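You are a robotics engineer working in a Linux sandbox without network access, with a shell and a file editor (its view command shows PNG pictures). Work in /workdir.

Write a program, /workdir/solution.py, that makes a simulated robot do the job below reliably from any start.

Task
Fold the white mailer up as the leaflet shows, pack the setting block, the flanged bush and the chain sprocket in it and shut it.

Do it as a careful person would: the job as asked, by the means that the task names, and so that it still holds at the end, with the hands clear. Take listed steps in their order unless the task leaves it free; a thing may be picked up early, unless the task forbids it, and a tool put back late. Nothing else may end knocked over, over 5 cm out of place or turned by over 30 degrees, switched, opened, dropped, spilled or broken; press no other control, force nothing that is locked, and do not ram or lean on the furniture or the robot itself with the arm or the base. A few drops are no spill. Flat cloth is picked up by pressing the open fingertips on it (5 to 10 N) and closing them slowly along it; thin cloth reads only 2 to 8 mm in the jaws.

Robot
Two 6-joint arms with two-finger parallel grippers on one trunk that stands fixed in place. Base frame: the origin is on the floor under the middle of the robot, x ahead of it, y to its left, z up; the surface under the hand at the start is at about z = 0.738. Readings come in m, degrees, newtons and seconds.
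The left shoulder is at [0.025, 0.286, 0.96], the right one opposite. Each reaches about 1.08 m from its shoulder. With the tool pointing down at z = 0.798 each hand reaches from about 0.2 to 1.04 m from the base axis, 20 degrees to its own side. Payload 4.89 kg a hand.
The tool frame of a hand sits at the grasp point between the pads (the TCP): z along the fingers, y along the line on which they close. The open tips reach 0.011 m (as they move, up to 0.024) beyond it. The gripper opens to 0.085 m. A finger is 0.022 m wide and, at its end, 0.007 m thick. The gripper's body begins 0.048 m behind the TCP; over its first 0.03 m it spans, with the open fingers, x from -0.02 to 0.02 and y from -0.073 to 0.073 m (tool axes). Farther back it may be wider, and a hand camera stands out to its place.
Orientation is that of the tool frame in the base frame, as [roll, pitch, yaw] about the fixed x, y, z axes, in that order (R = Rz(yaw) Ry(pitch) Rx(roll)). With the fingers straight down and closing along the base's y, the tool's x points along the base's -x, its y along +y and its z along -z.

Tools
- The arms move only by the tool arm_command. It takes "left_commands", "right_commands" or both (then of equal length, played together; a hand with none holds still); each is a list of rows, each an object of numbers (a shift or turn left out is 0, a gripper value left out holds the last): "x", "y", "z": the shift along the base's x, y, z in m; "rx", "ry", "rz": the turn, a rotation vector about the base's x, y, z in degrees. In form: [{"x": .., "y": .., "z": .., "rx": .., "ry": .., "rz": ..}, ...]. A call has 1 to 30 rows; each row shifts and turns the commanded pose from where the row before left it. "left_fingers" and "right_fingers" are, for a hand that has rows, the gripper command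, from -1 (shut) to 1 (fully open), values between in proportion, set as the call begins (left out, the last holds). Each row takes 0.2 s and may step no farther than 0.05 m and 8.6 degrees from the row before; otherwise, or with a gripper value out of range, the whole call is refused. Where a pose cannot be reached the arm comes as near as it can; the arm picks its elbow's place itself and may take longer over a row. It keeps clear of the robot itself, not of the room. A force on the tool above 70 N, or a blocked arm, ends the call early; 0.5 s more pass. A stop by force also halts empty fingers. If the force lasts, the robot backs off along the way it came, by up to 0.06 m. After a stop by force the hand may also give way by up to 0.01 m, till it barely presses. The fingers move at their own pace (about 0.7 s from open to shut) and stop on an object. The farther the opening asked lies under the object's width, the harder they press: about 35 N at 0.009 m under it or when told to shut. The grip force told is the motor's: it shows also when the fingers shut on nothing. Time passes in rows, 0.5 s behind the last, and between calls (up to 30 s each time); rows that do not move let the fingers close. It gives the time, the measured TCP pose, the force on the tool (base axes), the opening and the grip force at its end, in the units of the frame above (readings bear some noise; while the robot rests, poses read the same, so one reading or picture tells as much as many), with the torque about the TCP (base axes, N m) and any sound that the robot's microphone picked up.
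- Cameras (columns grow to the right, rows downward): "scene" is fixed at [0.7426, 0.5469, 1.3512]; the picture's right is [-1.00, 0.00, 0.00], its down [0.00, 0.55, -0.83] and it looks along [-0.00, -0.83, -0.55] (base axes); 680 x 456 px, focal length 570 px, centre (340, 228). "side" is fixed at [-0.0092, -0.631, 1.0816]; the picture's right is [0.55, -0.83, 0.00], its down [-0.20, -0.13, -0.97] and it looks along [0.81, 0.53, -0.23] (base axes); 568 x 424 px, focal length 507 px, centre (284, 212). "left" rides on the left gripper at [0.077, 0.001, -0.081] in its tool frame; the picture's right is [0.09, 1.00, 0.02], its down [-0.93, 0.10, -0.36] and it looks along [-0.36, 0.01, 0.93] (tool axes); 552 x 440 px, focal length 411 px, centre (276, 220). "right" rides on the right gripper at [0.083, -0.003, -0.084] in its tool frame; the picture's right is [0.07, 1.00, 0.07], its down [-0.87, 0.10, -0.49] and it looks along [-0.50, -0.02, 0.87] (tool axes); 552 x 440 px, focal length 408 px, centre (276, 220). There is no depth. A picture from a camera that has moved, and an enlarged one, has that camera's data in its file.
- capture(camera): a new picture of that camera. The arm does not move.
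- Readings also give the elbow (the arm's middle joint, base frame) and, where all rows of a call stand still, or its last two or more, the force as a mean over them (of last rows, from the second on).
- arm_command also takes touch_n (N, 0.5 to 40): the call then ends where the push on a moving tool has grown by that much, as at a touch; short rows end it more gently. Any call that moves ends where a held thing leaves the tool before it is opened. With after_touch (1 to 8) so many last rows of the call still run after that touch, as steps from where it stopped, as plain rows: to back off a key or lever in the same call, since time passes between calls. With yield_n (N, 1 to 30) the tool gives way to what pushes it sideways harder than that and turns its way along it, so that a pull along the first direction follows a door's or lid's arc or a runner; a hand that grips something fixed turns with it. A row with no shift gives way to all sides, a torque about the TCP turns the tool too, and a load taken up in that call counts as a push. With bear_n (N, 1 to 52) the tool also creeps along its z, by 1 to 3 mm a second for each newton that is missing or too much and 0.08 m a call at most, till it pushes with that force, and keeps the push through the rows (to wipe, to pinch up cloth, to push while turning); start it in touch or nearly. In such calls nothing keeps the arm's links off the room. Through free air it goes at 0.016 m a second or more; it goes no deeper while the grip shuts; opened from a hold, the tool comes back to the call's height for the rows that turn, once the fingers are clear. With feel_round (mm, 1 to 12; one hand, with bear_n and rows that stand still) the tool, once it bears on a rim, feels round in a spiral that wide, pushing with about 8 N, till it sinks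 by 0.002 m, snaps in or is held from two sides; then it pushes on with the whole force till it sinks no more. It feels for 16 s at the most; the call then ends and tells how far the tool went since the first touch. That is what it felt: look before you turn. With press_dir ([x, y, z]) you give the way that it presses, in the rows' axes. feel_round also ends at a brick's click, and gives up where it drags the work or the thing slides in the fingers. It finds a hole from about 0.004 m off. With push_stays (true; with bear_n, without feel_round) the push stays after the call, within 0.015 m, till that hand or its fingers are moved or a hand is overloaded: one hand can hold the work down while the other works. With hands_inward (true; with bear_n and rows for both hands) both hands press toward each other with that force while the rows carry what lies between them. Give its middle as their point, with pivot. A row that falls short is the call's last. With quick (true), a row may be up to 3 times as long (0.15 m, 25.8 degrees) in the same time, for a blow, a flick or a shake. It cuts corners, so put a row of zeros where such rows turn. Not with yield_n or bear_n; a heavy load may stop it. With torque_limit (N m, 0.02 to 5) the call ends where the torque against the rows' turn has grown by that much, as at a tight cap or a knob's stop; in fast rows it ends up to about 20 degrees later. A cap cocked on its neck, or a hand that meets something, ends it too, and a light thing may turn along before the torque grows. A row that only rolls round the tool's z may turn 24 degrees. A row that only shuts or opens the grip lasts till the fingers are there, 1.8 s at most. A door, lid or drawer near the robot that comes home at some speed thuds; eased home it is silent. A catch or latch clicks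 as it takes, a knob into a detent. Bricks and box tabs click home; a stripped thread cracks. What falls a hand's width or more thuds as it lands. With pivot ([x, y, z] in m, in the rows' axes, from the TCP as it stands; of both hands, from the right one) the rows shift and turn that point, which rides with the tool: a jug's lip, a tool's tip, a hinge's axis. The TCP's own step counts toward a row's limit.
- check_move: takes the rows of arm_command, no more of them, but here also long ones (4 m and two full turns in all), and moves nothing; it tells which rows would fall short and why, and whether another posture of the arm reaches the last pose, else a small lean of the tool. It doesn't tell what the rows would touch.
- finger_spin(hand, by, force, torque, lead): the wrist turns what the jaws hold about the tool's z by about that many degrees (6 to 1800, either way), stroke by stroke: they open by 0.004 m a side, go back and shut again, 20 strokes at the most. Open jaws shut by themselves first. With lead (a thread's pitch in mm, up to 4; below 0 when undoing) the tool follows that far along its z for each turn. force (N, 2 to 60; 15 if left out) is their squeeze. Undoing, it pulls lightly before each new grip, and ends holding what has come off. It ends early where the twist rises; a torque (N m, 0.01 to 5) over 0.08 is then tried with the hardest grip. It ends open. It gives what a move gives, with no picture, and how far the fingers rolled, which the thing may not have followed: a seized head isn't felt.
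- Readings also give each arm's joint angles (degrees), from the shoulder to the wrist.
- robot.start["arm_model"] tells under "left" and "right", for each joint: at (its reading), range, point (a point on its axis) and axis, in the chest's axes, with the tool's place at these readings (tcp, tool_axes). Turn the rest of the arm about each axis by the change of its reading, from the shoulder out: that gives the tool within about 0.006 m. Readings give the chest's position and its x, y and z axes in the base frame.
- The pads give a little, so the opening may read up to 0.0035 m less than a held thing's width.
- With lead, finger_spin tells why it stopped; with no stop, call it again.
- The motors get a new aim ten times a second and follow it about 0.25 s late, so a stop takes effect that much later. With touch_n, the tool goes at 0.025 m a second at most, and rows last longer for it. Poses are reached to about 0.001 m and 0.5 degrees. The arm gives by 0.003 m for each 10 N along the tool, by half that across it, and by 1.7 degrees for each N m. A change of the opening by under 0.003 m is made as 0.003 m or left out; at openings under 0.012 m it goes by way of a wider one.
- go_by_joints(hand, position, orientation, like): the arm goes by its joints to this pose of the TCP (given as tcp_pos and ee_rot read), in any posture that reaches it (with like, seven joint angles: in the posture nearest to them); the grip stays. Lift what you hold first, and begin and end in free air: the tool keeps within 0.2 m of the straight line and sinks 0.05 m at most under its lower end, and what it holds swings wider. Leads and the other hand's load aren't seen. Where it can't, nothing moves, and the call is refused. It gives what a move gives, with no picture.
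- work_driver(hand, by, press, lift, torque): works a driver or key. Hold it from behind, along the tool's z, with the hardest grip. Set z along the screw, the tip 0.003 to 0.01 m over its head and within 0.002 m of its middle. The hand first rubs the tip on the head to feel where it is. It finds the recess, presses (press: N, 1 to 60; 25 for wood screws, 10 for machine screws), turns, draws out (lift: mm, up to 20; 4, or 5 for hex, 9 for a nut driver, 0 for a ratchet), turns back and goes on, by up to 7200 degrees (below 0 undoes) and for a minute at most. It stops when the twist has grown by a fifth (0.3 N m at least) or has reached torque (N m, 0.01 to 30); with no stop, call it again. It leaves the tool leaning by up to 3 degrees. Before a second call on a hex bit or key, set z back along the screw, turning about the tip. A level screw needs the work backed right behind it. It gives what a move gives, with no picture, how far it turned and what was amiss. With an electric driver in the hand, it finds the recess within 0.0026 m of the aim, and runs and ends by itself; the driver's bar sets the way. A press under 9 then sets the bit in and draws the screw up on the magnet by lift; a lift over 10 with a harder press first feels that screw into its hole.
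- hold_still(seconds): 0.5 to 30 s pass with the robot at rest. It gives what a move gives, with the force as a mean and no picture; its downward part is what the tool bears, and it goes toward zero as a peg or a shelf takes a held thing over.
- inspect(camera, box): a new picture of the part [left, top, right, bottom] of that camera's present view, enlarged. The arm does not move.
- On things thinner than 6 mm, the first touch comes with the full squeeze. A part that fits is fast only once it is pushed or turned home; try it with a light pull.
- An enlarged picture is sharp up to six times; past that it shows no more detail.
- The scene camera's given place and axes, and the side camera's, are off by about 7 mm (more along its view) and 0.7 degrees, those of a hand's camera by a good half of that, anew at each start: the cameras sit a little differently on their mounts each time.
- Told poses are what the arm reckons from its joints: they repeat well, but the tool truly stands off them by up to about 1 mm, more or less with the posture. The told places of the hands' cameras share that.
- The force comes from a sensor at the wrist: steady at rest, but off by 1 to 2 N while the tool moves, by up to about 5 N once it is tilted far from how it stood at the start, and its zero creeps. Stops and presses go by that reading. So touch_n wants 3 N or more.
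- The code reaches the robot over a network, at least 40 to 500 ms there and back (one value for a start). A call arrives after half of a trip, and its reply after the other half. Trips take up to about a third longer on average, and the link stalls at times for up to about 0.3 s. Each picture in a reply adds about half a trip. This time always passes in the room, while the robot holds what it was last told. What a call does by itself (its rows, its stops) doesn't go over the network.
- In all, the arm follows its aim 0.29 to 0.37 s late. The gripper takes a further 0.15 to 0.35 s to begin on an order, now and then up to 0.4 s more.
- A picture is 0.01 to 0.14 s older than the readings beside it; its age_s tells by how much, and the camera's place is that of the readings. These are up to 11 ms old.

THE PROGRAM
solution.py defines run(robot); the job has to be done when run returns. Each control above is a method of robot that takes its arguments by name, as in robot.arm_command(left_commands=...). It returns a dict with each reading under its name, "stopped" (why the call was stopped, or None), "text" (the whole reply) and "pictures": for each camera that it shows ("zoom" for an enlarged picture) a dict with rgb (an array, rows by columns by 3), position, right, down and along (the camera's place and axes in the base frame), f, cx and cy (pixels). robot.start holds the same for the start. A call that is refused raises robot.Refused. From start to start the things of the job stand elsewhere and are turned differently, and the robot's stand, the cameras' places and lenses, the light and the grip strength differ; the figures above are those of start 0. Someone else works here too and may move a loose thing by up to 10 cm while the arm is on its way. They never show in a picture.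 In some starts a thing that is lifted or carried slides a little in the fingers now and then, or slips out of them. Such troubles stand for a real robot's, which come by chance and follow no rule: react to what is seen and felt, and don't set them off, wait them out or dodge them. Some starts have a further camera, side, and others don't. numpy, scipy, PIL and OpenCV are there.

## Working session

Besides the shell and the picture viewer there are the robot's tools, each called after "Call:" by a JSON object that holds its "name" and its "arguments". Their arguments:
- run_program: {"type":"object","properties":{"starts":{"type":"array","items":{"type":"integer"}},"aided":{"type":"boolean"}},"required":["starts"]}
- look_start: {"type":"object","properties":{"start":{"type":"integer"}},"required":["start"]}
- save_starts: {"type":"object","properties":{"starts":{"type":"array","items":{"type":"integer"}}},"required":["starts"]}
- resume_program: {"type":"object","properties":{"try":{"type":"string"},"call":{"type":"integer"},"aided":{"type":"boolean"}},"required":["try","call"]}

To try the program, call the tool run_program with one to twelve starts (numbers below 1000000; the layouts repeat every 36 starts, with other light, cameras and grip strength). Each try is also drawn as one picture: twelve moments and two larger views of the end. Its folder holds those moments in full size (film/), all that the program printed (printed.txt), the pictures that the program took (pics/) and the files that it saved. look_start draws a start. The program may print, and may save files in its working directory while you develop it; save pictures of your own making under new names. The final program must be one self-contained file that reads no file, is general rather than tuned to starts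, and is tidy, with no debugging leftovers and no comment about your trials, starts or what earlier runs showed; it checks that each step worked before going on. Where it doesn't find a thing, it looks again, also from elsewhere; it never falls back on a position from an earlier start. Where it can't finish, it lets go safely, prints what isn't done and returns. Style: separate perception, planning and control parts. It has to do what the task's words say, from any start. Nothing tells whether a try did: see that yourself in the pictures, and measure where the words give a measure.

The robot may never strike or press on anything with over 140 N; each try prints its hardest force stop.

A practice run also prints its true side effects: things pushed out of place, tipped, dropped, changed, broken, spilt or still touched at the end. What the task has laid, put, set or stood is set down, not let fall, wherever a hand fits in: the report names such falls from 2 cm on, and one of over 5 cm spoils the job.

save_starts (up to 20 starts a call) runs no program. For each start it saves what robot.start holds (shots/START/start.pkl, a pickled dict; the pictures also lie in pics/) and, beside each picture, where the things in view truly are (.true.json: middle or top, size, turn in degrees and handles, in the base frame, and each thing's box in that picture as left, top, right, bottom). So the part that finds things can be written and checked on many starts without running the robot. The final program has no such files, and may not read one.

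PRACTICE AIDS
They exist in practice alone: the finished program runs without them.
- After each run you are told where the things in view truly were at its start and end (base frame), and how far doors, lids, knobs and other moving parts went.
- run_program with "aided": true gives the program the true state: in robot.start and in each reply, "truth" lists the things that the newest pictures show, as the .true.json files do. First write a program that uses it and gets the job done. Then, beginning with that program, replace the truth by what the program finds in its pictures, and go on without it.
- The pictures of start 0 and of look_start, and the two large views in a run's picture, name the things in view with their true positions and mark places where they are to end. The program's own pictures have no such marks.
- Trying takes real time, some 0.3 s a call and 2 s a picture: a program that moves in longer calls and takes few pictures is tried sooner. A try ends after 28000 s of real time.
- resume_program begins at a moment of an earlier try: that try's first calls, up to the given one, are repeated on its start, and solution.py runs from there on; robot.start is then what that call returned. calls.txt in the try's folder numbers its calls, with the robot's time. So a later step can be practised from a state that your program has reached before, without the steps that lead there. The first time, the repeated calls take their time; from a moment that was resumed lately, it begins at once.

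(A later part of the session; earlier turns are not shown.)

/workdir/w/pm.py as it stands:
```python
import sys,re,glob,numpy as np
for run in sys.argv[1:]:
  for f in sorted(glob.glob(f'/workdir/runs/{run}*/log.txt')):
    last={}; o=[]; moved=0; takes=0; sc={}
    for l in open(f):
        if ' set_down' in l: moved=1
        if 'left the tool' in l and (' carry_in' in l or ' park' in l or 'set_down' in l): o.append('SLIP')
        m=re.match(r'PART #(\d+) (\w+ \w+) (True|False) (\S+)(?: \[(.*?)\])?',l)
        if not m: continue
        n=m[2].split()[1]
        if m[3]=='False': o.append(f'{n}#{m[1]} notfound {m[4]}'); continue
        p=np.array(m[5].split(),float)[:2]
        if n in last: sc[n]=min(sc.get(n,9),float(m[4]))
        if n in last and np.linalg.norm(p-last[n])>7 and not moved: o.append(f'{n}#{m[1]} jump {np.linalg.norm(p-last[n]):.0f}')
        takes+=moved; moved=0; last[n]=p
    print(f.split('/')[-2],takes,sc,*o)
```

Call:
{"name": "run_program", "arguments": {"starts": [49,50,51,52,53,54,55,56,57,58,59,60]}}

```text
start 49: the program ran to its end; ended at 1247 s after 476 calls; force stops 0; side effects: none; picture: runs/059_start49/film.png
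truly, at the start (base frame, m): white mailer middle [0.792, 0.178, 0.742], turned -95.0 degrees; setting block middle [0.895, 0.413, 0.751], turned 4.0 degrees; white mailer inside top [0.796, 0.177, 0.744], turned -95.0 degrees; flanged bush middle [0.71, 0.4, 0.75], turned 99.0 degrees; chain sprocket middle [0.975, -0.293, 0.75], turned 103.0 degrees; white mailer right inner wall middle [0.777, 0.016, 0.742], turned to 0.0 degrees (shut 90.0, open 0.0); white mailer right front ear middle [0.708, 0.083, 0.742], turned to -0.0 degrees (shut 90.0, open 0.0); white mailer right wall top middle [0.779, 0.042, 0.742], turned to -0.0 degrees (shut 90.0, open 0.0); white mailer right outer wall middle [0.782, 0.07, 0.742], turned to -0.0 degrees (shut 90.0, open 0.0); white mailer left front ear middle [0.727, 0.286, 0.742], turned to -0.0 degrees (shut 90.0, open 0.0); white mailer left inner wall middle [0.807, 0.34, 0.742], turned to 0.0 degrees (shut 90.0, open 0.0); white mailer front wall middle [0.717, 0.185, 0.742], turned to 0.0 degrees (shut 90.0, open 0.0); white mailer right back ear middle [0.857, 0.069, 0.742], turned to 0.0 degrees (shut 90.0, open 0.0); white mailer left wall top middle [0.805, 0.313, 0.742], turned to -0.0 degrees (shut 90.0, open 0.0); white mailer left outer wall middle [0.802, 0.285, 0.742], turned to -0.0 degrees (shut 90.0, open 0.0)
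truly, at the end (base frame, m): white mailer middle [0.7, 0.008, 0.742], turned -86.0 degrees; setting block middle [0.678, -0.007, 0.754], turned 94.0 degrees; white mailer inside top [0.704, 0.008, 0.744], turned -86.0 degrees; flanged bush middle [0.726, -0.021, 0.753], turned 105.0 degrees; chain sprocket middle [0.72, 0.042, 0.753], turned 99.0 degrees
truly, parts that move: white mailer right inner wall turns from 90 (shut) to 0 (open) degrees: 0 at the start, 0 to 109.6 on the way, 85.7 at the end; white mailer right front ear turns from 90 (shut) to 0 (open) degrees: -0 at the start, -5.6 to 166.7 on the way, 89.4 at the end; white mailer right wall top turns from 90 (shut) to 0 (open) degrees: -0 at the start, -0 to 99.4 on the way, 93.5 at the end; white mailer right outer wall turns from 90 (shut) to 0 (open) degrees: -0 at the start, -0.6 to 90.5 on the way, 89.4 at the end; white mailer left front ear turns from 90 (shut) to 0 (open) degrees: -0 at the start, -2.7 to 166.5 on the way, 89.4 at the end; white mailer left inner wall turns from 90 (shut) to 0 (open) degrees: 0 at the start, 0 to 109.8 on the way, 85.8 at the end; white mailer front wall turns from 90 (shut) to 0 (open) degrees: 0 at the start, 0 to 137.6 on the way, 89.3 at the end; white mailer right back ear turns from 90 (shut) to 0 (open) degrees: 0 at the start, -1.2 to 172 on the way, 89.4 at the end
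The mailer is folded, packed and shut.

start 50: the program ran to its end; ended at 1075 s after 503 calls; force stops 0; side effects: none; picture: runs/059_start50/film.png
truly, at the start (base frame, m): white mailer middle [0.803, -0.184, 0.742], turned 14.0 degrees; setting block middle [0.92, 0.071, 0.751], turned -37.0 degrees; white mailer inside top [0.802, -0.18, 0.744], turned 14.0 degrees; flanged bush middle [0.847, -0.301, 0.751], turned -150.0 degrees; chain sprocket middle [0.862, 0.208, 0.751], turned -18.0 degrees; white mailer left inner wall middle [0.645, -0.224, 0.742], turned to 0.0 degrees (shut 90.0, open 0.0); white mailer left front ear middle [0.722, -0.281, 0.742], turned to -0.0 degrees (shut 90.0, open 0.0); white mailer left wall top middle [0.671, -0.217, 0.742], turned to -0.0 degrees (shut 90.0, open 0.0); white mailer left outer wall middle [0.698, -0.21, 0.742], turned to -0.0 degrees (shut 90.0, open 0.0); white mailer left back ear middle [0.686, -0.136, 0.742], turned to 0.0 degrees (shut 90.0, open 0.0); white mailer front wall middle [0.821, -0.258, 0.742], turned to 0.0 degrees (shut 90.0, open 0.0); white mailer tuck flap middle [0.75, 0.03, 0.742], turned to -0.0 degrees (shut 90.0, open 0.0); white mailer left lid wing middle [0.68, -0.059, 0.742], turned to 0.0 degrees (shut 90.0, open 0.0); white mailer back wall middle [0.785, -0.11, 0.742], turned to -0.0 degrees (shut 90.0, open 0.0); white mailer lid middle [0.767, -0.038, 0.742], turned to -0.0 degrees (shut 90.0, open 0.0); white mailer right front ear middle [0.92, -0.232, 0.742], turned to -0.0 degrees (shut 90.0, open 0.0)
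truly, at the end (base frame, m): white mailer middle [0.668, 0.006, 0.742], turned -88.0 degrees; setting block middle [0.645, -0.008, 0.754], turned -88.0 degrees; white mailer inside top [0.672, 0.006, 0.744], turned -88.0 degrees; flanged bush middle [0.692, -0.023, 0.754], turned -152.0 degrees; chain sprocket middle [0.687, 0.039, 0.754], turned -1.0 degrees
truly, parts that move: white mailer left inner wall turns from 90 (shut) to 0 (open) degrees: 0 at the start, 0 to 109.5 on the way, 86.1 at the end; white mailer left front ear turns from 90 (shut) to 0 (open) degrees: -0 at the start, -3.1 to 167.4 on the way, 89.4 at the end; white mailer left wall top turns from 90 (shut) to 0 (open) degrees: -0 at the start, -0 to 97.9 on the way, 93 at the end; white mailer left outer wall turns from 90 (shut) to 0 (open) degrees: -0 at the start, -1.9 to 90.5 on the way, 89.4 at the end; white mailer left back ear turns from 90 (shut) to 0 (open) degrees: 0 at the start, -5.5 to 166.1 on the way, 89.4 at the end; white mailer front wall turns from 90 (shut) to 0 (open) degrees: 0 at the start, 0 to 137.4 on the way, 89.3 at the end; white mailer tuck flap turns from 90 (shut) to 0 (open) degrees: -0 at the start, -0 to 97.5 on the way, 87.9 at the end; white mailer left lid wing turns from 90 (shut) to 0 (open) degrees: 0 at the start, -3.9 to 154.6 on the way, 92.6 at the end
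The mailer is folded, packed and shut.

start 51: the program ran to its end; ended at 1125 s after 510 calls; force stops 0; side effects: none; picture: runs/059_start51/film.png
truly, at the start (base frame, m): white mailer middle [0.785, 0.012, 0.743], turned -121.0 degrees; setting block middle [0.832, 0.259, 0.751], turned -144.0 degrees; white mailer inside top [0.788, 0.009, 0.745], turned -121.0 degrees; flanged bush middle [0.776, -0.207, 0.752], turned 0.0 degrees; chain sprocket middle [0.965, 0.106, 0.751], turned -164.0 degrees; white mailer left front ear middle [0.774, 0.138, 0.743], turned to -0.0 degrees (shut 90.0, open 0.0); white mailer right inner wall middle [0.7, -0.128, 0.743], turned to 0.0 degrees (shut 90.0, open 0.0); white mailer right wall top middle [0.714, -0.104, 0.743], turned to -0.0 degrees (shut 90.0, open 0.0); white mailer front wall middle [0.72, 0.051, 0.743], turned to 0.0 degrees (shut 90.0, open 0.0); white mailer right outer wall middle [0.729, -0.081, 0.743], turned to -0.0 degrees (shut 90.0, open 0.0); white mailer right back ear middle [0.795, -0.114, 0.743], turned to 0.0 degrees (shut 90.0, open 0.0); white mailer right front ear middle [0.668, -0.037, 0.743], turned to -0.0 degrees (shut 90.0, open 0.0); white mailer left wall top middle [0.855, 0.128, 0.743], turned to -0.0 degrees (shut 90.0, open 0.0); white mailer left inner wall middle [0.869, 0.151, 0.743], turned to 0.0 degrees (shut 90.0, open 0.0); white mailer left outer wall middle [0.841, 0.104, 0.743], turned to -0.0 degrees (shut 90.0, open 0.0); white mailer right lid wing middle [0.868, -0.144, 0.743], turned to 0.0 degrees (shut 90.0, open 0.0)
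truly, at the end (base frame, m): white mailer middle [0.671, -0.014, 0.743], turned -102.0 degrees; setting block middle [0.647, -0.023, 0.753], turned -102.0 degrees; white mailer inside top [0.675, -0.015, 0.745], turned -102.0 degrees; flanged bush middle [0.689, -0.049, 0.755], turned -21.0 degrees; chain sprocket middle [0.697, 0.012, 0.754], turned -157.0 degrees
truly, parts that move: white mailer left front ear turns from 90 (shut) to 0 (open) degrees: -0 at the start, -5.4 to 169 on the way, 89.4 at the end; white mailer right inner wall turns from 90 (shut) to 0 (open) degrees: 0 at the start, 0 to 109 on the way, 85.8 at the end; white mailer right wall top turns from 90 (shut) to 0 (open) degrees: -0 at the start, -0 to 98.9 on the way, 93.3 at the end; white mailer front wall turns from 90 (shut) to 0 (open) degrees: 0 at the start, 0 to 137.5 on the way, 89.3 at the end; white mailer right outer wall turns from 90 (shut) to 0 (open) degrees: -0 at the start, -2.1 to 90.6 on the way, 89.4 at the end; white mailer right back ear turns from 90 (shut) to 0 (open) degrees: 0 at the start, -5.1 to 166.4 on the way, 89.4 at the end; white mailer right front ear turns from 90 (shut) to 0 (open) degrees: -0 at the start, -2.5 to 167.1 on the way, 89.4 at the end; white mailer left wall top turns from 90 (shut) to 0 (open) degrees: -0 at the start, -0 to 99.4 on the way, 93.5 at the end
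The mailer is folded, packed and shut.

start 52: the program ran to its end; ended at 198 s after 105 calls; force stops 0; side effects: none; picture: runs/059_start52/film.png
truly, at the start (base frame, m): white mailer middle [0.748, 0.048, 0.748], turned -71.0 degrees; setting block middle [1.016, 0.165, 0.755], turned 60.0 degrees; white mailer inside top [0.752, 0.049, 0.749], turned -71.0 degrees; flanged bush middle [0.695, -0.262, 0.756], turned -23.0 degrees; chain sprocket middle [0.78, 0.263, 0.756], turned -174.0 degrees; white mailer right front ear middle [0.71, -0.073, 0.748], turned to -0.0 degrees (shut 90.0, open 0.0); white mailer right inner wall middle [0.8, -0.107, 0.748], turned to 0.0 degrees (shut 90.0, open 0.0); white mailer right wall top middle [0.792, -0.081, 0.748], turned to -0.0 degrees (shut 90.0, open 0.0); white mailer right outer wall middle [0.783, -0.055, 0.748], turned to -0.0 degrees (shut 90.0, open 0.0); white mailer front wall middle [0.677, 0.023, 0.748], turned to 0.0 degrees (shut 90.0, open 0.0); white mailer left inner wall middle [0.697, 0.202, 0.748], turned to 0.0 degrees (shut 90.0, open 0.0); white mailer left wall top middle [0.705, 0.176, 0.748], turned to -0.0 degrees (shut 90.0, open 0.0); white mailer right back ear middle [0.852, -0.026, 0.748], turned to 0.0 degrees (shut 90.0, open 0.0); white mailer left front ear middle [0.645, 0.121, 0.748], turned to -0.0 degrees (shut 90.0, open 0.0); white mailer left outer wall middle [0.714, 0.15, 0.748], turned to -0.0 degrees (shut 90.0, open 0.0); white mailer back wall middle [0.821, 0.072, 0.748], turned to -0.0 degrees (shut 90.0, open 0.0)
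truly, at the end (base frame, m): white mailer middle [0.748, 0.048, 0.748], turned -71.0 degrees; setting block middle [1.016, 0.165, 0.755], turned 60.0 degrees; white mailer inside top [0.752, 0.049, 0.749], turned -71.0 degrees; flanged bush middle [0.695, -0.262, 0.756], turned -23.0 degrees; chain sprocket middle [0.78, 0.263, 0.756], turned -174.0 degrees
truly, parts that move: white mailer right front ear turns from 90 (shut) to 0 (open) degrees: -0 at the start, -0 to -0 on the way, 0 at the end; white mailer right inner wall turns from 90 (shut) to 0 (open) degrees: 0 at the start, 0 to 0 on the way, -0 at the end; white mailer right wall top turns from 90 (shut) to 0 (open) degrees: -0 at the start, -0 to -0 on the way, -0 at the end; white mailer right outer wall turns from 90 (shut) to 0 (open) degrees: -0 at the start, -0 to -0 on the way, 0 at the end; white mailer front wall turns from 90 (shut) to 0 (open) degrees: 0 at the start, 0 to 0 on the way, 0 at the end; white mailer left inner wall turns from 90 (shut) to 0 (open) degrees: 0 at the start, 0 to 0 on the way, -0 at the end; white mailer left wall top turns from 90 (shut) to 0 (open) degrees: -0 at the start, -0 to -0 on the way, -0 at the end; white mailer right back ear turns from 90 (shut) to 0 (open) degrees: 0 at the start, 0 to 0 on the way, 0 at the end
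at call 101 ['survey', 'locate']
Stopped: the setting block is not found. Not done: find the mailer and the parts; bring the blank to the bench's edge; raise the front and back walls; turn the mailer to the front; fold in the ears; roll the side walls over the ears; pack the parts; fold the lid's wings and flap; shut the lid.

start 53: the program ran to its end; ended at 1306 s after 527 calls; force stops 0; side effects: none; picture: runs/059_start53/film.png
truly, at the start (base frame, m): white mailer middle [0.802, -0.019, 0.739], turned 33.0 degrees; setting block middle [0.924, 0.349, 0.748], turned -42.0 degrees; white mailer inside top [0.8, -0.016, 0.741], turned 33.0 degrees; flanged bush middle [0.833, -0.35, 0.748], turned -1.0 degrees; chain sprocket middle [0.825, 0.211, 0.747], turned 158.0 degrees; white mailer tuck flap middle [0.682, 0.167, 0.739], turned to -0.0 degrees (shut 90.0, open 0.0); white mailer lid middle [0.72, 0.107, 0.739], turned to -0.0 degrees (shut 90.0, open 0.0); white mailer right lid wing middle [0.795, 0.157, 0.739], turned to 0.0 degrees (shut 90.0, open 0.0); white mailer left lid wing middle [0.645, 0.059, 0.739], turned to 0.0 degrees (shut 90.0, open 0.0); white mailer left inner wall middle [0.666, -0.108, 0.739], turned to 0.0 degrees (shut 90.0, open 0.0); white mailer left wall top middle [0.688, -0.093, 0.739], turned to -0.0 degrees (shut 90.0, open 0.0); white mailer back wall middle [0.761, 0.045, 0.739], turned to -0.0 degrees (shut 90.0, open 0.0); white mailer right back ear middle [0.847, 0.099, 0.739], turned to 0.0 degrees (shut 90.0, open 0.0); white mailer left outer wall middle [0.712, -0.078, 0.739], turned to -0.0 degrees (shut 90.0, open 0.0); white mailer left back ear middle [0.676, -0.012, 0.739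], turned to 0.0 degrees (shut 90.0, open 0.0); white mailer left front ear middle [0.757, -0.137, 0.739], turned to -0.0 degrees (shut 90.0, open 0.0)
truly, at the end (base frame, m): white mailer middle [0.659, 0.002, 0.739], turned -93.0 degrees; setting block middle [0.635, -0.01, 0.75], turned -93.0 degrees; white mailer inside top [0.663, 0.002, 0.741], turned -93.0 degrees; flanged bush middle [0.682, -0.029, 0.751], turned -9.0 degrees; chain sprocket middle [0.682, 0.033, 0.75], turned 165.0 degrees
truly, parts that move: white mailer tuck flap turns from 90 (shut) to 0 (open) degrees: -0 at the start, -0 to 96.9 on the way, 87.9 at the end; white mailer lid turns from 90 (shut) to 0 (open) degrees: -0 at the start, -0.5 to 91.5 on the way, 91.5 at the end; white mailer right lid wing turns from 90 (shut) to 0 (open) degrees: 0 at the start, -3.5 to 154.3 on the way, 92.4 at the end; white mailer left lid wing turns from 90 (shut) to 0 (open) degrees: 0 at the start, -0.4 to 147.2 on the way, 88.7 at the end; white mailer left inner wall turns from 90 (shut) to 0 (open) degrees: 0 at the start, 0 to 109.8 on the way, 85.1 at the end; white mailer left wall top turns from 90 (shut) to 0 (open) degrees: -0 at the start, -0.1 to 99.5 on the way, 94.1 at the end; white mailer back wall turns from 90 (shut) to 0 (open) degrees: -0 at the start, -0 to 137.4 on the way, 91.2 at the end; white mailer right back ear turns from 90 (shut) to 0 (open) degrees: 0 at the start, -5.4 to 166.5 on the way, 89.4 at the end
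The mailer is folded, packed and shut.

start 54: the program ran to its end; ended at 1170 s after 520 calls; force stops 0; side effects: none; picture: runs/059_start54/film.png
truly, at the start (base frame, m): white mailer middle [0.77, 0.145, 0.739], turned -96.0 degrees; setting block middle [0.827, -0.097, 0.748], turned 167.0 degrees; white mailer inside top [0.774, 0.145, 0.741], turned -96.0 degrees; flanged bush middle [0.781, 0.547, 0.747], turned -180.0 degrees; chain sprocket middle [0.827, 0.479, 0.747], turned -47.0 degrees; white mailer right inner wall middle [0.753, -0.017, 0.739], turned to 0.0 degrees (shut 90.0, open 0.0); white mailer right front ear middle [0.685, 0.052, 0.739], turned to -0.0 degrees (shut 90.0, open 0.0); white mailer right wall top middle [0.756, 0.01, 0.739], turned to -0.0 degrees (shut 90.0, open 0.0); white mailer right outer wall middle [0.759, 0.038, 0.739], turned to -0.0 degrees (shut 90.0, open 0.0); white mailer right back ear middle [0.833, 0.036, 0.739], turned to 0.0 degrees (shut 90.0, open 0.0); white mailer front wall middle [0.695, 0.153, 0.739], turned to 0.0 degrees (shut 90.0, open 0.0); white mailer right lid wing middle [0.911, 0.04, 0.739], turned to 0.0 degrees (shut 90.0, open 0.0); white mailer back wall middle [0.846, 0.137, 0.739], turned to -0.0 degrees (shut 90.0, open 0.0); white mailer left front ear middle [0.707, 0.255, 0.739], turned to -0.0 degrees (shut 90.0, open 0.0); white mailer left inner wall middle [0.787, 0.307, 0.739], turned to 0.0 degrees (shut 90.0, open 0.0); white mailer left wall top middle [0.784, 0.281, 0.739], turned to -0.0 degrees (shut 90.0, open 0.0)
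truly, at the end (base frame, m): white mailer middle [0.712, 0.022, 0.739], turned -76.0 degrees; setting block middle [0.694, 0.004, 0.751], turned 104.0 degrees; white mailer inside top [0.715, 0.023, 0.741], turned -76.0 degrees; flanged bush middle [0.74, -0.002, 0.75], turned -175.0 degrees; chain sprocket middle [0.725, 0.059, 0.75], turned -39.0 degrees
truly, parts that move: white mailer right inner wall turns from 90 (shut) to 0 (open) degrees: 0 at the start, 0 to 109.2 on the way, 84.9 at the end; white mailer right front ear turns from 90 (shut) to 0 (open) degrees: -0 at the start, -6.1 to 172 on the way, 89.4 at the end; white mailer right wall top turns from 90 (shut) to 0 (open) degrees: -0 at the start, -0 to 99.4 on the way, 94.2 at the end; white mailer right outer wall turns from 90 (shut) to 0 (open) degrees: -0 at the start, -0.6 to 90.5 on the way, 89.4 at the end; white mailer right back ear turns from 90 (shut) to 0 (open) degrees: 0 at the start, -1.4 to 172 on the way, 89.4 at the end; white mailer front wall turns from 90 (shut) to 0 (open) degrees: 0 at the start, 0 to 137.8 on the way, 89.3 at the end; white mailer right lid wing turns from 90 (shut) to 0 (open) degrees: 0 at the start, 0 to 151.4 on the way, 90.6 at the end; white mailer back wall turns from 90 (shut) to 0 (open) degrees: -0 at the start, -0 to 136.9 on the way, 91.2 at the end
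The mailer is folded, packed and shut.

start 55: the program ran to its end; ended at 1082 s after 495 calls; force stops 0; side effects: none; picture: runs/059_start55/film.png
truly, at the start (base frame, m): white mailer middle [0.752, 0.075, 0.743], turned -107.0 degrees; setting block middle [0.764, 0.295, 0.751], turned -156.0 degrees; white mailer inside top [0.756, 0.074, 0.745], turned -107.0 degrees; flanged bush middle [0.833, 0.307, 0.753], turned 165.0 degrees; chain sprocket middle [0.807, -0.352, 0.751], turned 132.0 degrees; white mailer left front ear middle [0.71, 0.194, 0.743], turned to -0.0 degrees (shut 90.0, open 0.0); white mailer right inner wall middle [0.706, -0.081, 0.743], turned to 0.0 degrees (shut 90.0, open 0.0); white mailer right wall top middle [0.714, -0.055, 0.743], turned to -0.0 degrees (shut 90.0, open 0.0); white mailer front wall middle [0.68, 0.097, 0.743], turned to 0.0 degrees (shut 90.0, open 0.0); white mailer left wall top middle [0.791, 0.205, 0.743], turned to -0.0 degrees (shut 90.0, open 0.0); white mailer left inner wall middle [0.799, 0.231, 0.743], turned to 0.0 degrees (shut 90.0, open 0.0); white mailer left outer wall middle [0.783, 0.179, 0.743], turned to -0.0 degrees (shut 90.0, open 0.0); white mailer right outer wall middle [0.721, -0.028, 0.743], turned to -0.0 degrees (shut 90.0, open 0.0); white mailer right front ear middle [0.652, -0.001, 0.743], turned to -0.0 degrees (shut 90.0, open 0.0); white mailer right back ear middle [0.795, -0.044, 0.743], turned to 0.0 degrees (shut 90.0, open 0.0); white mailer left back ear middle [0.853, 0.152, 0.743], turned to 0.0 degrees (shut 90.0, open 0.0)
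truly, at the end (base frame, m): white mailer middle [0.674, 0.009, 0.743], turned -84.0 degrees; setting block middle [0.653, -0.006, 0.754], turned -83.0 degrees; white mailer inside top [0.678, 0.01, 0.745], turned -84.0 degrees; flanged bush middle [0.701, -0.019, 0.755], turned 179.0 degrees; chain sprocket middle [0.692, 0.044, 0.754], turned 132.0 degrees
truly, parts that move: white mailer left front ear turns from 90 (shut) to 0 (open) degrees: -0 at the start, -2.7 to 172 on the way, 89.4 at the end; white mailer right inner wall turns from 90 (shut) to 0 (open) degrees: 0 at the start, 0 to 109.7 on the way, 85.1 at the end; white mailer right wall top turns from 90 (shut) to 0 (open) degrees: -0 at the start, -0.1 to 99.1 on the way, 94.1 at the end; white mailer front wall turns from 90 (shut) to 0 (open) degrees: 0 at the start, 0 to 137.6 on the way, 89.3 at the end; white mailer left wall top turns from 90 (shut) to 0 (open) degrees: -0 at the start, -0 to 98.8 on the way, 93.3 at the end; white mailer left inner wall turns from 90 (shut) to 0 (open) degrees: 0 at the start, 0 to 109.3 on the way, 85.9 at the end; white mailer left outer wall turns from 90 (shut) to 0 (open) degrees: -0 at the start, -1.9 to 90.6 on the way, 89.4 at the end; white mailer right outer wall turns from 90 (shut) to 0 (open) degrees: -0 at the start, -0.6 to 90.2 on the way, 89.4 at the end
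The mailer is folded, packed and shut.

start 56: the program ran to its end; ended at 1114 s after 491 calls; force stops 0; side effects: none; picture: runs/059_start56/film.png
truly, at the start (base frame, m): white mailer middle [0.736, 0.183, 0.733], turned -59.0 degrees; setting block middle [0.837, 0.511, 0.742], turned 116.0 degrees; white mailer inside top [0.74, 0.186, 0.735], turned -59.0 degrees; flanged bush middle [0.836, -0.073, 0.742], turned -37.0 degrees; chain sprocket middle [0.766, 0.415, 0.741], turned 106.0 degrees; white mailer left inner wall middle [0.653, 0.323, 0.733], turned to 0.0 degrees (shut 90.0, open 0.0); white mailer left wall top middle [0.667, 0.3, 0.733], turned to -0.0 degrees (shut 90.0, open 0.0); white mailer left front ear middle [0.62, 0.233, 0.733], turned to -0.0 degrees (shut 90.0, open 0.0); white mailer left outer wall middle [0.681, 0.276, 0.733], turned to -0.0 degrees (shut 90.0, open 0.0); white mailer right front ear middle [0.724, 0.058, 0.733], turned to -0.0 degrees (shut 90.0, open 0.0); white mailer front wall middle [0.671, 0.145, 0.733], turned to 0.0 degrees (shut 90.0, open 0.0); white mailer left back ear middle [0.748, 0.309, 0.733], turned to 0.0 degrees (shut 90.0, open 0.0); white mailer right outer wall middle [0.791, 0.091, 0.733], turned to -0.0 degrees (shut 90.0, open 0.0); white mailer right wall top middle [0.806, 0.067, 0.733], turned to -0.0 degrees (shut 90.0, open 0.0); white mailer right inner wall middle [0.819, 0.044, 0.733], turned to 0.0 degrees (shut 90.0, open 0.0); white mailer left lid wing middle [0.821, 0.338, 0.733], turned to 0.0 degrees (shut 90.0, open 0.0)
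truly, at the end (base frame, m): white mailer middle [0.718, 0.014, 0.733], turned -79.0 degrees; setting block middle [0.699, -0.002, 0.745], turned 100.0 degrees; white mailer inside top [0.722, 0.015, 0.735], turned -79.0 degrees; flanged bush middle [0.748, -0.011, 0.745], turned -42.0 degrees; chain sprocket middle [0.735, 0.052, 0.744], turned 116.0 degrees
truly, parts that move: white mailer left inner wall turns from 90 (shut) to 0 (open) degrees: 0 at the start, 0 to 109.3 on the way, 86.1 at the end; white mailer left wall top turns from 90 (shut) to 0 (open) degrees: -0 at the start, -0 to 98.4 on the way, 93 at the end; white mailer left front ear turns from 90 (shut) to 0 (open) degrees: -0 at the start, -3.1 to 166.4 on the way, 89.4 at the end; white mailer left outer wall turns from 90 (shut) to 0 (open) degrees: -0 at the start, -1.7 to 90.5 on the way, 89.4 at the end; white mailer right front ear turns from 90 (shut) to 0 (open) degrees: -0 at the start, -5.4 to 172 on the way, 89.4 at the end; white mailer front wall turns from 90 (shut) to 0 (open) degrees: 0 at the start, 0 to 137.5 on the way, 89.3 at the end; white mailer left back ear turns from 90 (shut) to 0 (open) degrees: 0 at the start, -4 to 164.7 on the way, 89.4 at the end; white mailer right outer wall turns from 90 (shut) to 0 (open) degrees: -0 at the start, -0.6 to 90.5 on the way, 89.4 at the end
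The mailer is folded, packed and shut.

start 57: the program ran to its end; ended at 1323 s after 517 calls; force stops 0; side effects: none; picture: runs/059_start57/film.png
truly, at the start (base frame, m): white mailer middle [0.744, 0.069, 0.738], turned 17.0 degrees; setting block middle [0.756, -0.153, 0.745], turned -40.0 degrees; white mailer inside top [0.743, 0.073, 0.739], turned 17.0 degrees; flanged bush middle [0.816, 0.409, 0.746], turned -9.0 degrees; chain sprocket middle [0.753, 0.356, 0.745], turned 132.0 degrees; white mailer left front ear middle [0.668, -0.031, 0.738], turned to -0.0 degrees (shut 90.0, open 0.0); white mailer tuck flap middle [0.681, 0.281, 0.738], turned to -0.0 degrees (shut 90.0, open 0.0); white mailer left inner wall middle [0.588, 0.023, 0.738], turned to -0.0 degrees (shut 90.0, open 0.0); white mailer left lid wing middle [0.615, 0.189, 0.738], turned to 0.0 degrees (shut 90.0, open 0.0); white mailer left wall top middle [0.614, 0.031, 0.738], turned to -0.0 degrees (shut 90.0, open 0.0); white mailer lid middle [0.701, 0.214, 0.738], turned to -0.0 degrees (shut 90.0, open 0.0); white mailer left outer wall middle [0.641, 0.039, 0.738], turned to -0.0 degrees (shut 90.0, open 0.0); white mailer front wall middle [0.766, -0.003, 0.738], turned to 0.0 degrees (shut 90.0, open 0.0); white mailer right lid wing middle [0.787, 0.24, 0.738], turned to 0.0 degrees (shut 90.0, open 0.0); white mailer left back ear middle [0.625, 0.112, 0.738], turned to 0.0 degrees (shut 90.0, open 0.0); white mailer back wall middle [0.723, 0.142, 0.738], turned to -0.0 degrees (shut 90.0, open 0.0)
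truly, at the end (base frame, m): white mailer middle [0.66, -0.005, 0.738], turned -96.0 degrees; setting block middle [0.637, -0.016, 0.748], turned -96.0 degrees; white mailer inside top [0.664, -0.006, 0.739], turned -96.0 degrees; flanged bush middle [0.68, -0.039, 0.748], turned -14.0 degrees; chain sprocket middle [0.684, 0.024, 0.748], turned 131.0 degrees
truly, parts that move: white mailer left front ear turns from 90 (shut) to 0 (open) degrees: -0 at the start, -5.9 to 167.2 on the way, 89.4 at the end; white mailer tuck flap turns from 90 (shut) to 0 (open) degrees: -0 at the start, -0 to 97.9 on the way, 87.9 at the end; white mailer left inner wall turns from 90 (shut) to 0 (open) degrees: -0 at the start, -0 to 110.3 on the way, 85.5 at the end; white mailer left lid wing turns from 90 (shut) to 0 (open) degrees: 0 at the start, -0.1 to 155.5 on the way, 93.1 at the end; white mailer left wall top turns from 90 (shut) to 0 (open) degrees: -0 at the start, -0 to 99.1 on the way, 93.6 at the end; white mailer lid turns from 90 (shut) to 0 (open) degrees: -0 at the start, -0.7 to 91.5 on the way, 91.5 at the end; white mailer left outer wall turns from 90 (shut) to 0 (open) degrees: -0 at the start, -0.7 to 90.2 on the way, 89.4 at the end; white mailer front wall turns from 90 (shut) to 0 (open) degrees: 0 at the start, 0 to 137.7 on the way, 89.3 at the end
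The mailer is folded, packed and shut.

start 58: the program ran to its end; ended at 577 s after 247 calls; force stops 1, the hardest at 70 N; side effects: none; picture: runs/059_start58/film.png
truly, at the start (base frame, m): white mailer middle [0.782, 0.046, 0.75], turned -4.0 degrees; setting block middle [0.743, 0.463, 0.757], turned -24.0 degrees; white mailer inside top [0.782, 0.05, 0.751], turned -4.0 degrees; flanged bush middle [0.633, 0.413, 0.759], turned -75.0 degrees; chain sprocket middle [0.914, -0.101, 0.758], turned -53.0 degrees; white mailer left lid wing middle [0.704, 0.203, 0.75], turned to 0.0 degrees (shut 90.0, open 0.0); white mailer left front ear middle [0.675, -0.021, 0.75], turned to -0.0 degrees (shut 90.0, open 0.0); white mailer left inner wall middle [0.62, 0.058, 0.75], turned to -0.0 degrees (shut 90.0, open 0.0); white mailer left wall top middle [0.647, 0.056, 0.75], turned to -0.0 degrees (shut 90.0, open 0.0); white mailer left back ear middle [0.686, 0.128, 0.75], turned to 0.0 degrees (shut 90.0, open 0.0); white mailer left outer wall middle [0.674, 0.054, 0.75], turned to -0.0 degrees (shut 90.0, open 0.0); white mailer tuck flap middle [0.798, 0.266, 0.75], turned to -0.0 degrees (shut 90.0, open 0.0); white mailer lid middle [0.793, 0.196, 0.75], turned to -0.0 degrees (shut 90.0, open 0.0); white mailer front wall middle [0.777, -0.03, 0.75], turned to 0.0 degrees (shut 90.0, open 0.0); white mailer back wall middle [0.788, 0.122, 0.75], turned to -0.0 degrees (shut 90.0, open 0.0); white mailer right lid wing middle [0.882, 0.19, 0.75], turned to 0.0 degrees (shut 90.0, open 0.0)
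truly, at the end (base frame, m): white mailer middle [0.618, 0.003, 0.75], turned -79.0 degrees; setting block middle [0.743, 0.463, 0.757], turned -24.0 degrees; white mailer inside top [0.622, 0.003, 0.751], turned -79.0 degrees; flanged bush middle [0.633, 0.413, 0.759], turned -75.0 degrees; chain sprocket middle [0.92, -0.166, 0.758], turned -53.0 degrees; white mailer left wall top middle [0.603, 0.081, 0.8], turned to 76.2 degrees (shut 90.0, open 0.0); white mailer right front ear middle [0.603, -0.081, 0.773], turned to 90.2 degrees (shut 90.0, open 0.0); white mailer left lid wing middle [0.658, 0.101, 0.85], turned to 0.1 degrees (shut 90.0, open 0.0); white mailer left front ear middle [0.574, 0.076, 0.773], turned to 89.4 degrees (shut 90.0, open 0.0); white mailer left inner wall middle [0.604, 0.078, 0.777], turned to 102.7 degrees (shut 90.0, open 0.0); white mailer left outer wall middle [0.602, 0.085, 0.775], turned to 89.6 degrees (shut 90.0, open 0.0); white mailer front wall middle [0.567, -0.007, 0.774], turned to 89.1 degrees (shut 90.0, open 0.0); white mailer right lid wing middle [0.691, -0.075, 0.85], turned to 0.0 degrees (shut 90.0, open 0.0); white mailer right back ear middle [0.663, -0.07, 0.774], turned to 90.1 degrees (shut 90.0, open 0.0); white mailer left back ear middle [0.633, 0.087, 0.774], turned to 89.4 degrees (shut 90.0, open 0.0); white mailer lid middle [0.675, 0.013, 0.849], turned to -0.3 degrees (shut 90.0, open 0.0)
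truly, parts that move: white mailer left lid wing turns from 90 (shut) to 0 (open) degrees: 0 at the start, -3.2 to 0.1 on the way, 0.1 at the end; white mailer left front ear turns from 90 (shut) to 0 (open) degrees: -0 at the start, -3 to 165.5 on the way, 89.4 at the end; white mailer left inner wall turns from 90 (shut) to 0 (open) degrees: -0 at the start, -0 to 109.7 on the way, 102.7 at the end; white mailer left wall top turns from 90 (shut) to 0 (open) degrees: -0 at the start, -0 to 97.5 on the way, 76.2 at the end; white mailer left back ear turns from 90 (shut) to 0 (open) degrees: 0 at the start, -4.4 to 166.3 on the way, 89.4 at the end; white mailer left outer wall turns from 90 (shut) to 0 (open) degrees: -0 at the start, -1.7 to 90.1 on the way, 89.6 at the end; white mailer tuck flap turns from 90 (shut) to 0 (open) degrees: -0 at the start, -0 to -0 on the way, 0 at the end; white mailer lid turns from 90 (shut) to 0 (open) degrees: -0 at the start, -0.3 to 1.8 on the way, -0.3 at the end
at call 243 ['roll_sides', 'roll_side', 'seat_tab']
Stopped: stopped in row 2 (left hand): the force on the tool passed its limit at 70 N (the readings are from after the stop); the commanded pose is now the measured one. Not done: roll the side walls over the ears; pack the parts; fold the lid's wings and flap; shut the lid.

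start 59: the program ran to its end; ended at 1059 s after 510 calls; force stops 0; side effects: none; picture: runs/059_start59/film.png
truly, at the start (base frame, m): white mailer middle [0.774, 0.074, 0.741], turned -5.0 degrees; setting block middle [0.929, -0.208, 0.75], turned 1.0 degrees; white mailer inside top [0.775, 0.078, 0.743], turned -5.0 degrees; flanged bush middle [0.61, 0.241, 0.749], turned 19.0 degrees; chain sprocket middle [0.665, 0.29, 0.749], turned -125.0 degrees; white mailer left front ear middle [0.666, 0.008, 0.741], turned to -0.0 degrees (shut 90.0, open 0.0); white mailer left lid wing middle [0.698, 0.232, 0.741], turned to 0.0 degrees (shut 90.0, open 0.0); white mailer front wall middle [0.768, -0.002, 0.741], turned to 0.0 degrees (shut 90.0, open 0.0); white mailer left inner wall middle [0.612, 0.087, 0.741], turned to -0.0 degrees (shut 90.0, open 0.0); white mailer left wall top middle [0.639, 0.085, 0.741], turned to -0.0 degrees (shut 90.0, open 0.0); white mailer left outer wall middle [0.667, 0.083, 0.741], turned to -0.0 degrees (shut 90.0, open 0.0); white mailer left back ear middle [0.679, 0.157, 0.741], turned to 0.0 degrees (shut 90.0, open 0.0); white mailer tuck flap middle [0.793, 0.294, 0.741], turned to -0.0 degrees (shut 90.0, open 0.0); white mailer lid middle [0.787, 0.224, 0.741], turned to -0.0 degrees (shut 90.0, open 0.0); white mailer back wall middle [0.781, 0.15, 0.741], turned to -0.0 degrees (shut 90.0, open 0.0); white mailer right front ear middle [0.87, -0.009, 0.741], turned to -0.0 degrees (shut 90.0, open 0.0)
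truly, at the end (base frame, m): white mailer middle [0.677, 0.015, 0.741], turned -78.0 degrees; setting block middle [0.657, -0.003, 0.753], turned -78.0 degrees; white mailer inside top [0.681, 0.016, 0.743], turned -78.0 degrees; flanged bush middle [0.709, -0.01, 0.752], turned 33.0 degrees; chain sprocket middle [0.694, 0.051, 0.752], turned -100.0 degrees
truly, parts that move: white mailer left front ear turns from 90 (shut) to 0 (open) degrees: -0 at the start, -2.8 to 167.1 on the way, 89.4 at the end; white mailer left lid wing turns from 90 (shut) to 0 (open) degrees: 0 at the start, -2.9 to 152.8 on the way, 91.5 at the end; white mailer front wall turns from 90 (shut) to 0 (open) degrees: 0 at the start, 0 to 137.6 on the way, 89.3 at the end; white mailer left inner wall turns from 90 (shut) to 0 (open) degrees: -0 at the start, -0 to 109.4 on the way, 85.8 at the end; white mailer left wall top turns from 90 (shut) to 0 (open) degrees: -0 at the start, -0 to 97.1 on the way, 93.3 at the end; white mailer left outer wall turns from 90 (shut) to 0 (open) degrees: -0 at the start, -1.8 to 90.5 on the way, 89.4 at the end; white mailer left back ear turns from 90 (shut) to 0 (open) degrees: 0 at the start, -4.5 to 166 on the way, 89.4 at the end; white mailer tuck flap turns from 90 (shut) to 0 (open) degrees: -0 at the start, -0 to 97.9 on the way, 87.9 at the end
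The mailer is folded, packed and shut.

start 60: the program ran to its end; ended at 1127 s after 525 calls; force stops 0; side effects: none; picture: runs/059_start60/film.png
truly, at the start (base frame, m): white mailer middle [0.781, -0.071, 0.735], turned -106.0 degrees; setting block middle [0.828, 0.196, 0.743], turned -38.0 degrees; white mailer inside top [0.785, -0.072, 0.736], turned -106.0 degrees; flanged bush middle [0.849, 0.366, 0.743], turned -1.0 degrees; chain sprocket middle [0.942, -0.344, 0.743], turned -55.0 degrees; white mailer right inner wall middle [0.736, -0.227, 0.735], turned to 0.0 degrees (shut 90.0, open 0.0); white mailer right wall top middle [0.743, -0.202, 0.735], turned to -0.0 degrees (shut 90.0, open 0.0); white mailer right front ear middle [0.681, -0.148, 0.735], turned to -0.0 degrees (shut 90.0, open 0.0); white mailer right outer wall middle [0.751, -0.175, 0.735], turned to -0.0 degrees (shut 90.0, open 0.0); white mailer left front ear middle [0.738, 0.048, 0.735], turned to -0.0 degrees (shut 90.0, open 0.0); white mailer left inner wall middle [0.827, 0.085, 0.735], turned to 0.0 degrees (shut 90.0, open 0.0); white mailer left wall top middle [0.819, 0.059, 0.735], turned to -0.0 degrees (shut 90.0, open 0.0); white mailer right back ear middle [0.824, -0.19, 0.735], turned to 0.0 degrees (shut 90.0, open 0.0); white mailer left outer wall middle [0.811, 0.033, 0.735], turned to -0.0 degrees (shut 90.0, open 0.0); white mailer front wall middle [0.708, -0.05, 0.735], turned to 0.0 degrees (shut 90.0, open 0.0); white mailer right lid wing middle [0.902, -0.199, 0.735], turned to 0.0 degrees (shut 90.0, open 0.0)
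truly, at the end (base frame, m): white mailer middle [0.693, 0.015, 0.735], turned -81.0 degrees; setting block middle [0.673, -0.001, 0.746], turned -82.0 degrees; white mailer inside top [0.697, 0.016, 0.736], turned -81.0 degrees; flanged bush middle [0.721, -0.011, 0.746], turned 12.0 degrees; chain sprocket middle [0.709, 0.051, 0.746], turned -50.0 degrees
truly, parts that move: white mailer right inner wall turns from 90 (shut) to 0 (open) degrees: 0 at the start, 0 to 110.4 on the way, 85.1 at the end; white mailer right wall top turns from 90 (shut) to 0 (open) degrees: -0 at the start, -0 to 99.2 on the way, 94 at the end; white mailer right front ear turns from 90 (shut) to 0 (open) degrees: -0 at the start, -5.8 to 167.9 on the way, 89.4 at the end; white mailer right outer wall turns from 90 (shut) to 0 (open) degrees: -0 at the start, -0.6 to 90.4 on the way, 89.4 at the end; white mailer left front ear turns from 90 (shut) to 0 (open) degrees: -0 at the start, -2.8 to 172 on the way, 89.4 at the end; white mailer left inner wall turns from 90 (shut) to 0 (open) degrees: 0 at the start, 0 to 109.8 on the way, 86.1 at the end; white mailer left wall top turns from 90 (shut) to 0 (open) degrees: -0 at the start, -0 to 98.1 on the way, 93 at the end; white mailer right back ear turns from 90 (shut) to 0 (open) degrees: 0 at the start, -1.2 to 165.2 on the way, 89.4 at the end
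The mailer is folded, packed and shut.
```

```bash
cd /workdir && cat > w/ends.py <<'EOF'
import sys,glob,cv2,numpy as np
ims=[]
for d in [d for a in sys.argv[1:] for d in sorted(glob.glob('runs/'+a+'*'))]:
    im=cv2.imread(sorted(glob.glob(d+'/film/*'))[-1]); im=cv2.resize(im,(640,400))[130:390,60:380].copy()
    cv2.putText(im,d.split('start')[1],(4,22),0,0.8,(0,255,255),2); ims.append(im)
while len(ims)%4: ims.append(ims[0]*0)
cv2.imwrite('w/a.png',np.vstack([np.hstack(ims[i:i+4]) for i in range(0,len(ims),4)]))
EOF
ls runs/059_start49/film | tail -4; python w/ends.py 059; grep -E 'PART|BENCH' runs/059_start52/log.txt | cut -c1-120; grep -E 'seat_tab' runs/059_start58/log.txt | cut -c1-130 | head -24; python w/pm.py 059
```

```text
08_742s.png
09_916s.png
10_1072s.png
11_1247s.png
PART #9 chain sprocket True 0.79 [777.  262.5 745.4] 0 0.96
PART #9 flanged bush True 0.49 [ 694.5 -261.   745.4] 0 0.96
PART #9 setting block False 0.2
PART #10 chain sprocket True 0.9 [779.  264.  745.4] 0 0.96
PART #11 flanged bush True 0.84 [ 696.  -261.   745.4] 0 0.92
PART #21 setting block False 0.2
PART #31 setting block False 0.2
PART #41 setting block False 0.2
BENCH [603.8   0.  745.4] -8.4
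   239 559.0 seat_tab l [-79.5  -6.7  18.9] e[ 0.5 -0.7 -0.1] F[2.4 0.8 0.3] w30.4
   240 560.8 seat_tab l [-80.5  -6.5  20.3] e[-0.5 -0.5  0.3] F[-1.5 -0.4  1.3] w9.3
   241 562.6 seat_tab l [-80.4  -6.2  21.3] e[-0.4 -0.2 -0.7] F[ 0.1  0.6 -1. ] w9.3
   242 563.8 seat_tab l [-80.9  -6.2  20.7] e[-0.9 -0.2  0.2] F[-0.6  0.5  0.1] w9.3
   243 565.0 seat_tab l [-80.3  -7.3  19.6] e[-0.3 -1.3  0.5] F[-0.4  1.7  0.7] w9.3 !! stopped in row 2 (left hand): the force on
    self.seat_tab(hand)
  File "solution.py", line 1761, in seat_tab
059_start49 3 {'sprocket': 0.79, 'bush': 0.7, 'block': 0.4}
059_start50 5 {'sprocket': 0.64, 'bush': 0.8, 'block': 0.44} block#19 jump 57
059_start51 5 {'sprocket': 0.8, 'bush': 0.67, 'block': 0.37} bush#15 jump 56
059_start52 0 {'sprocket': 0.9, 'bush': 0.84} block#9 notfound 0.2 block#21 notfound 0.2 block#31 notfound 0.2 block#41 notfound 0.2
059_start53 4 {'sprocket': 0.72, 'bush': 0.71, 'block': 0.45}
059_start54 4 {'sprocket': 0.74, 'bush': 0.7, 'block': 0.4}
059_start55 4 {'sprocket': 0.78, 'bush': 0.72, 'block': 0.44}
059_start56 4 {'sprocket': 0.77, 'bush': 0.8, 'block': 0.4}
059_start57 4 {'sprocket': 0.84, 'bush': 0.74, 'block': 0.35}
059_start58 1 {'sprocket': 0.83, 'bush': 0.82, 'block': 0.48}
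059_start59 5 {'sprocket': 0.75, 'bush': 0.63, 'block': 0.38} sprocket#62 jump 74 sprocket#65 jump 21
059_start60 4 {'sprocket': 0.83, 'bush': 0.62, 'block': 0.44} sprocket#60 jump 60 sprocket#63 jump 25
```

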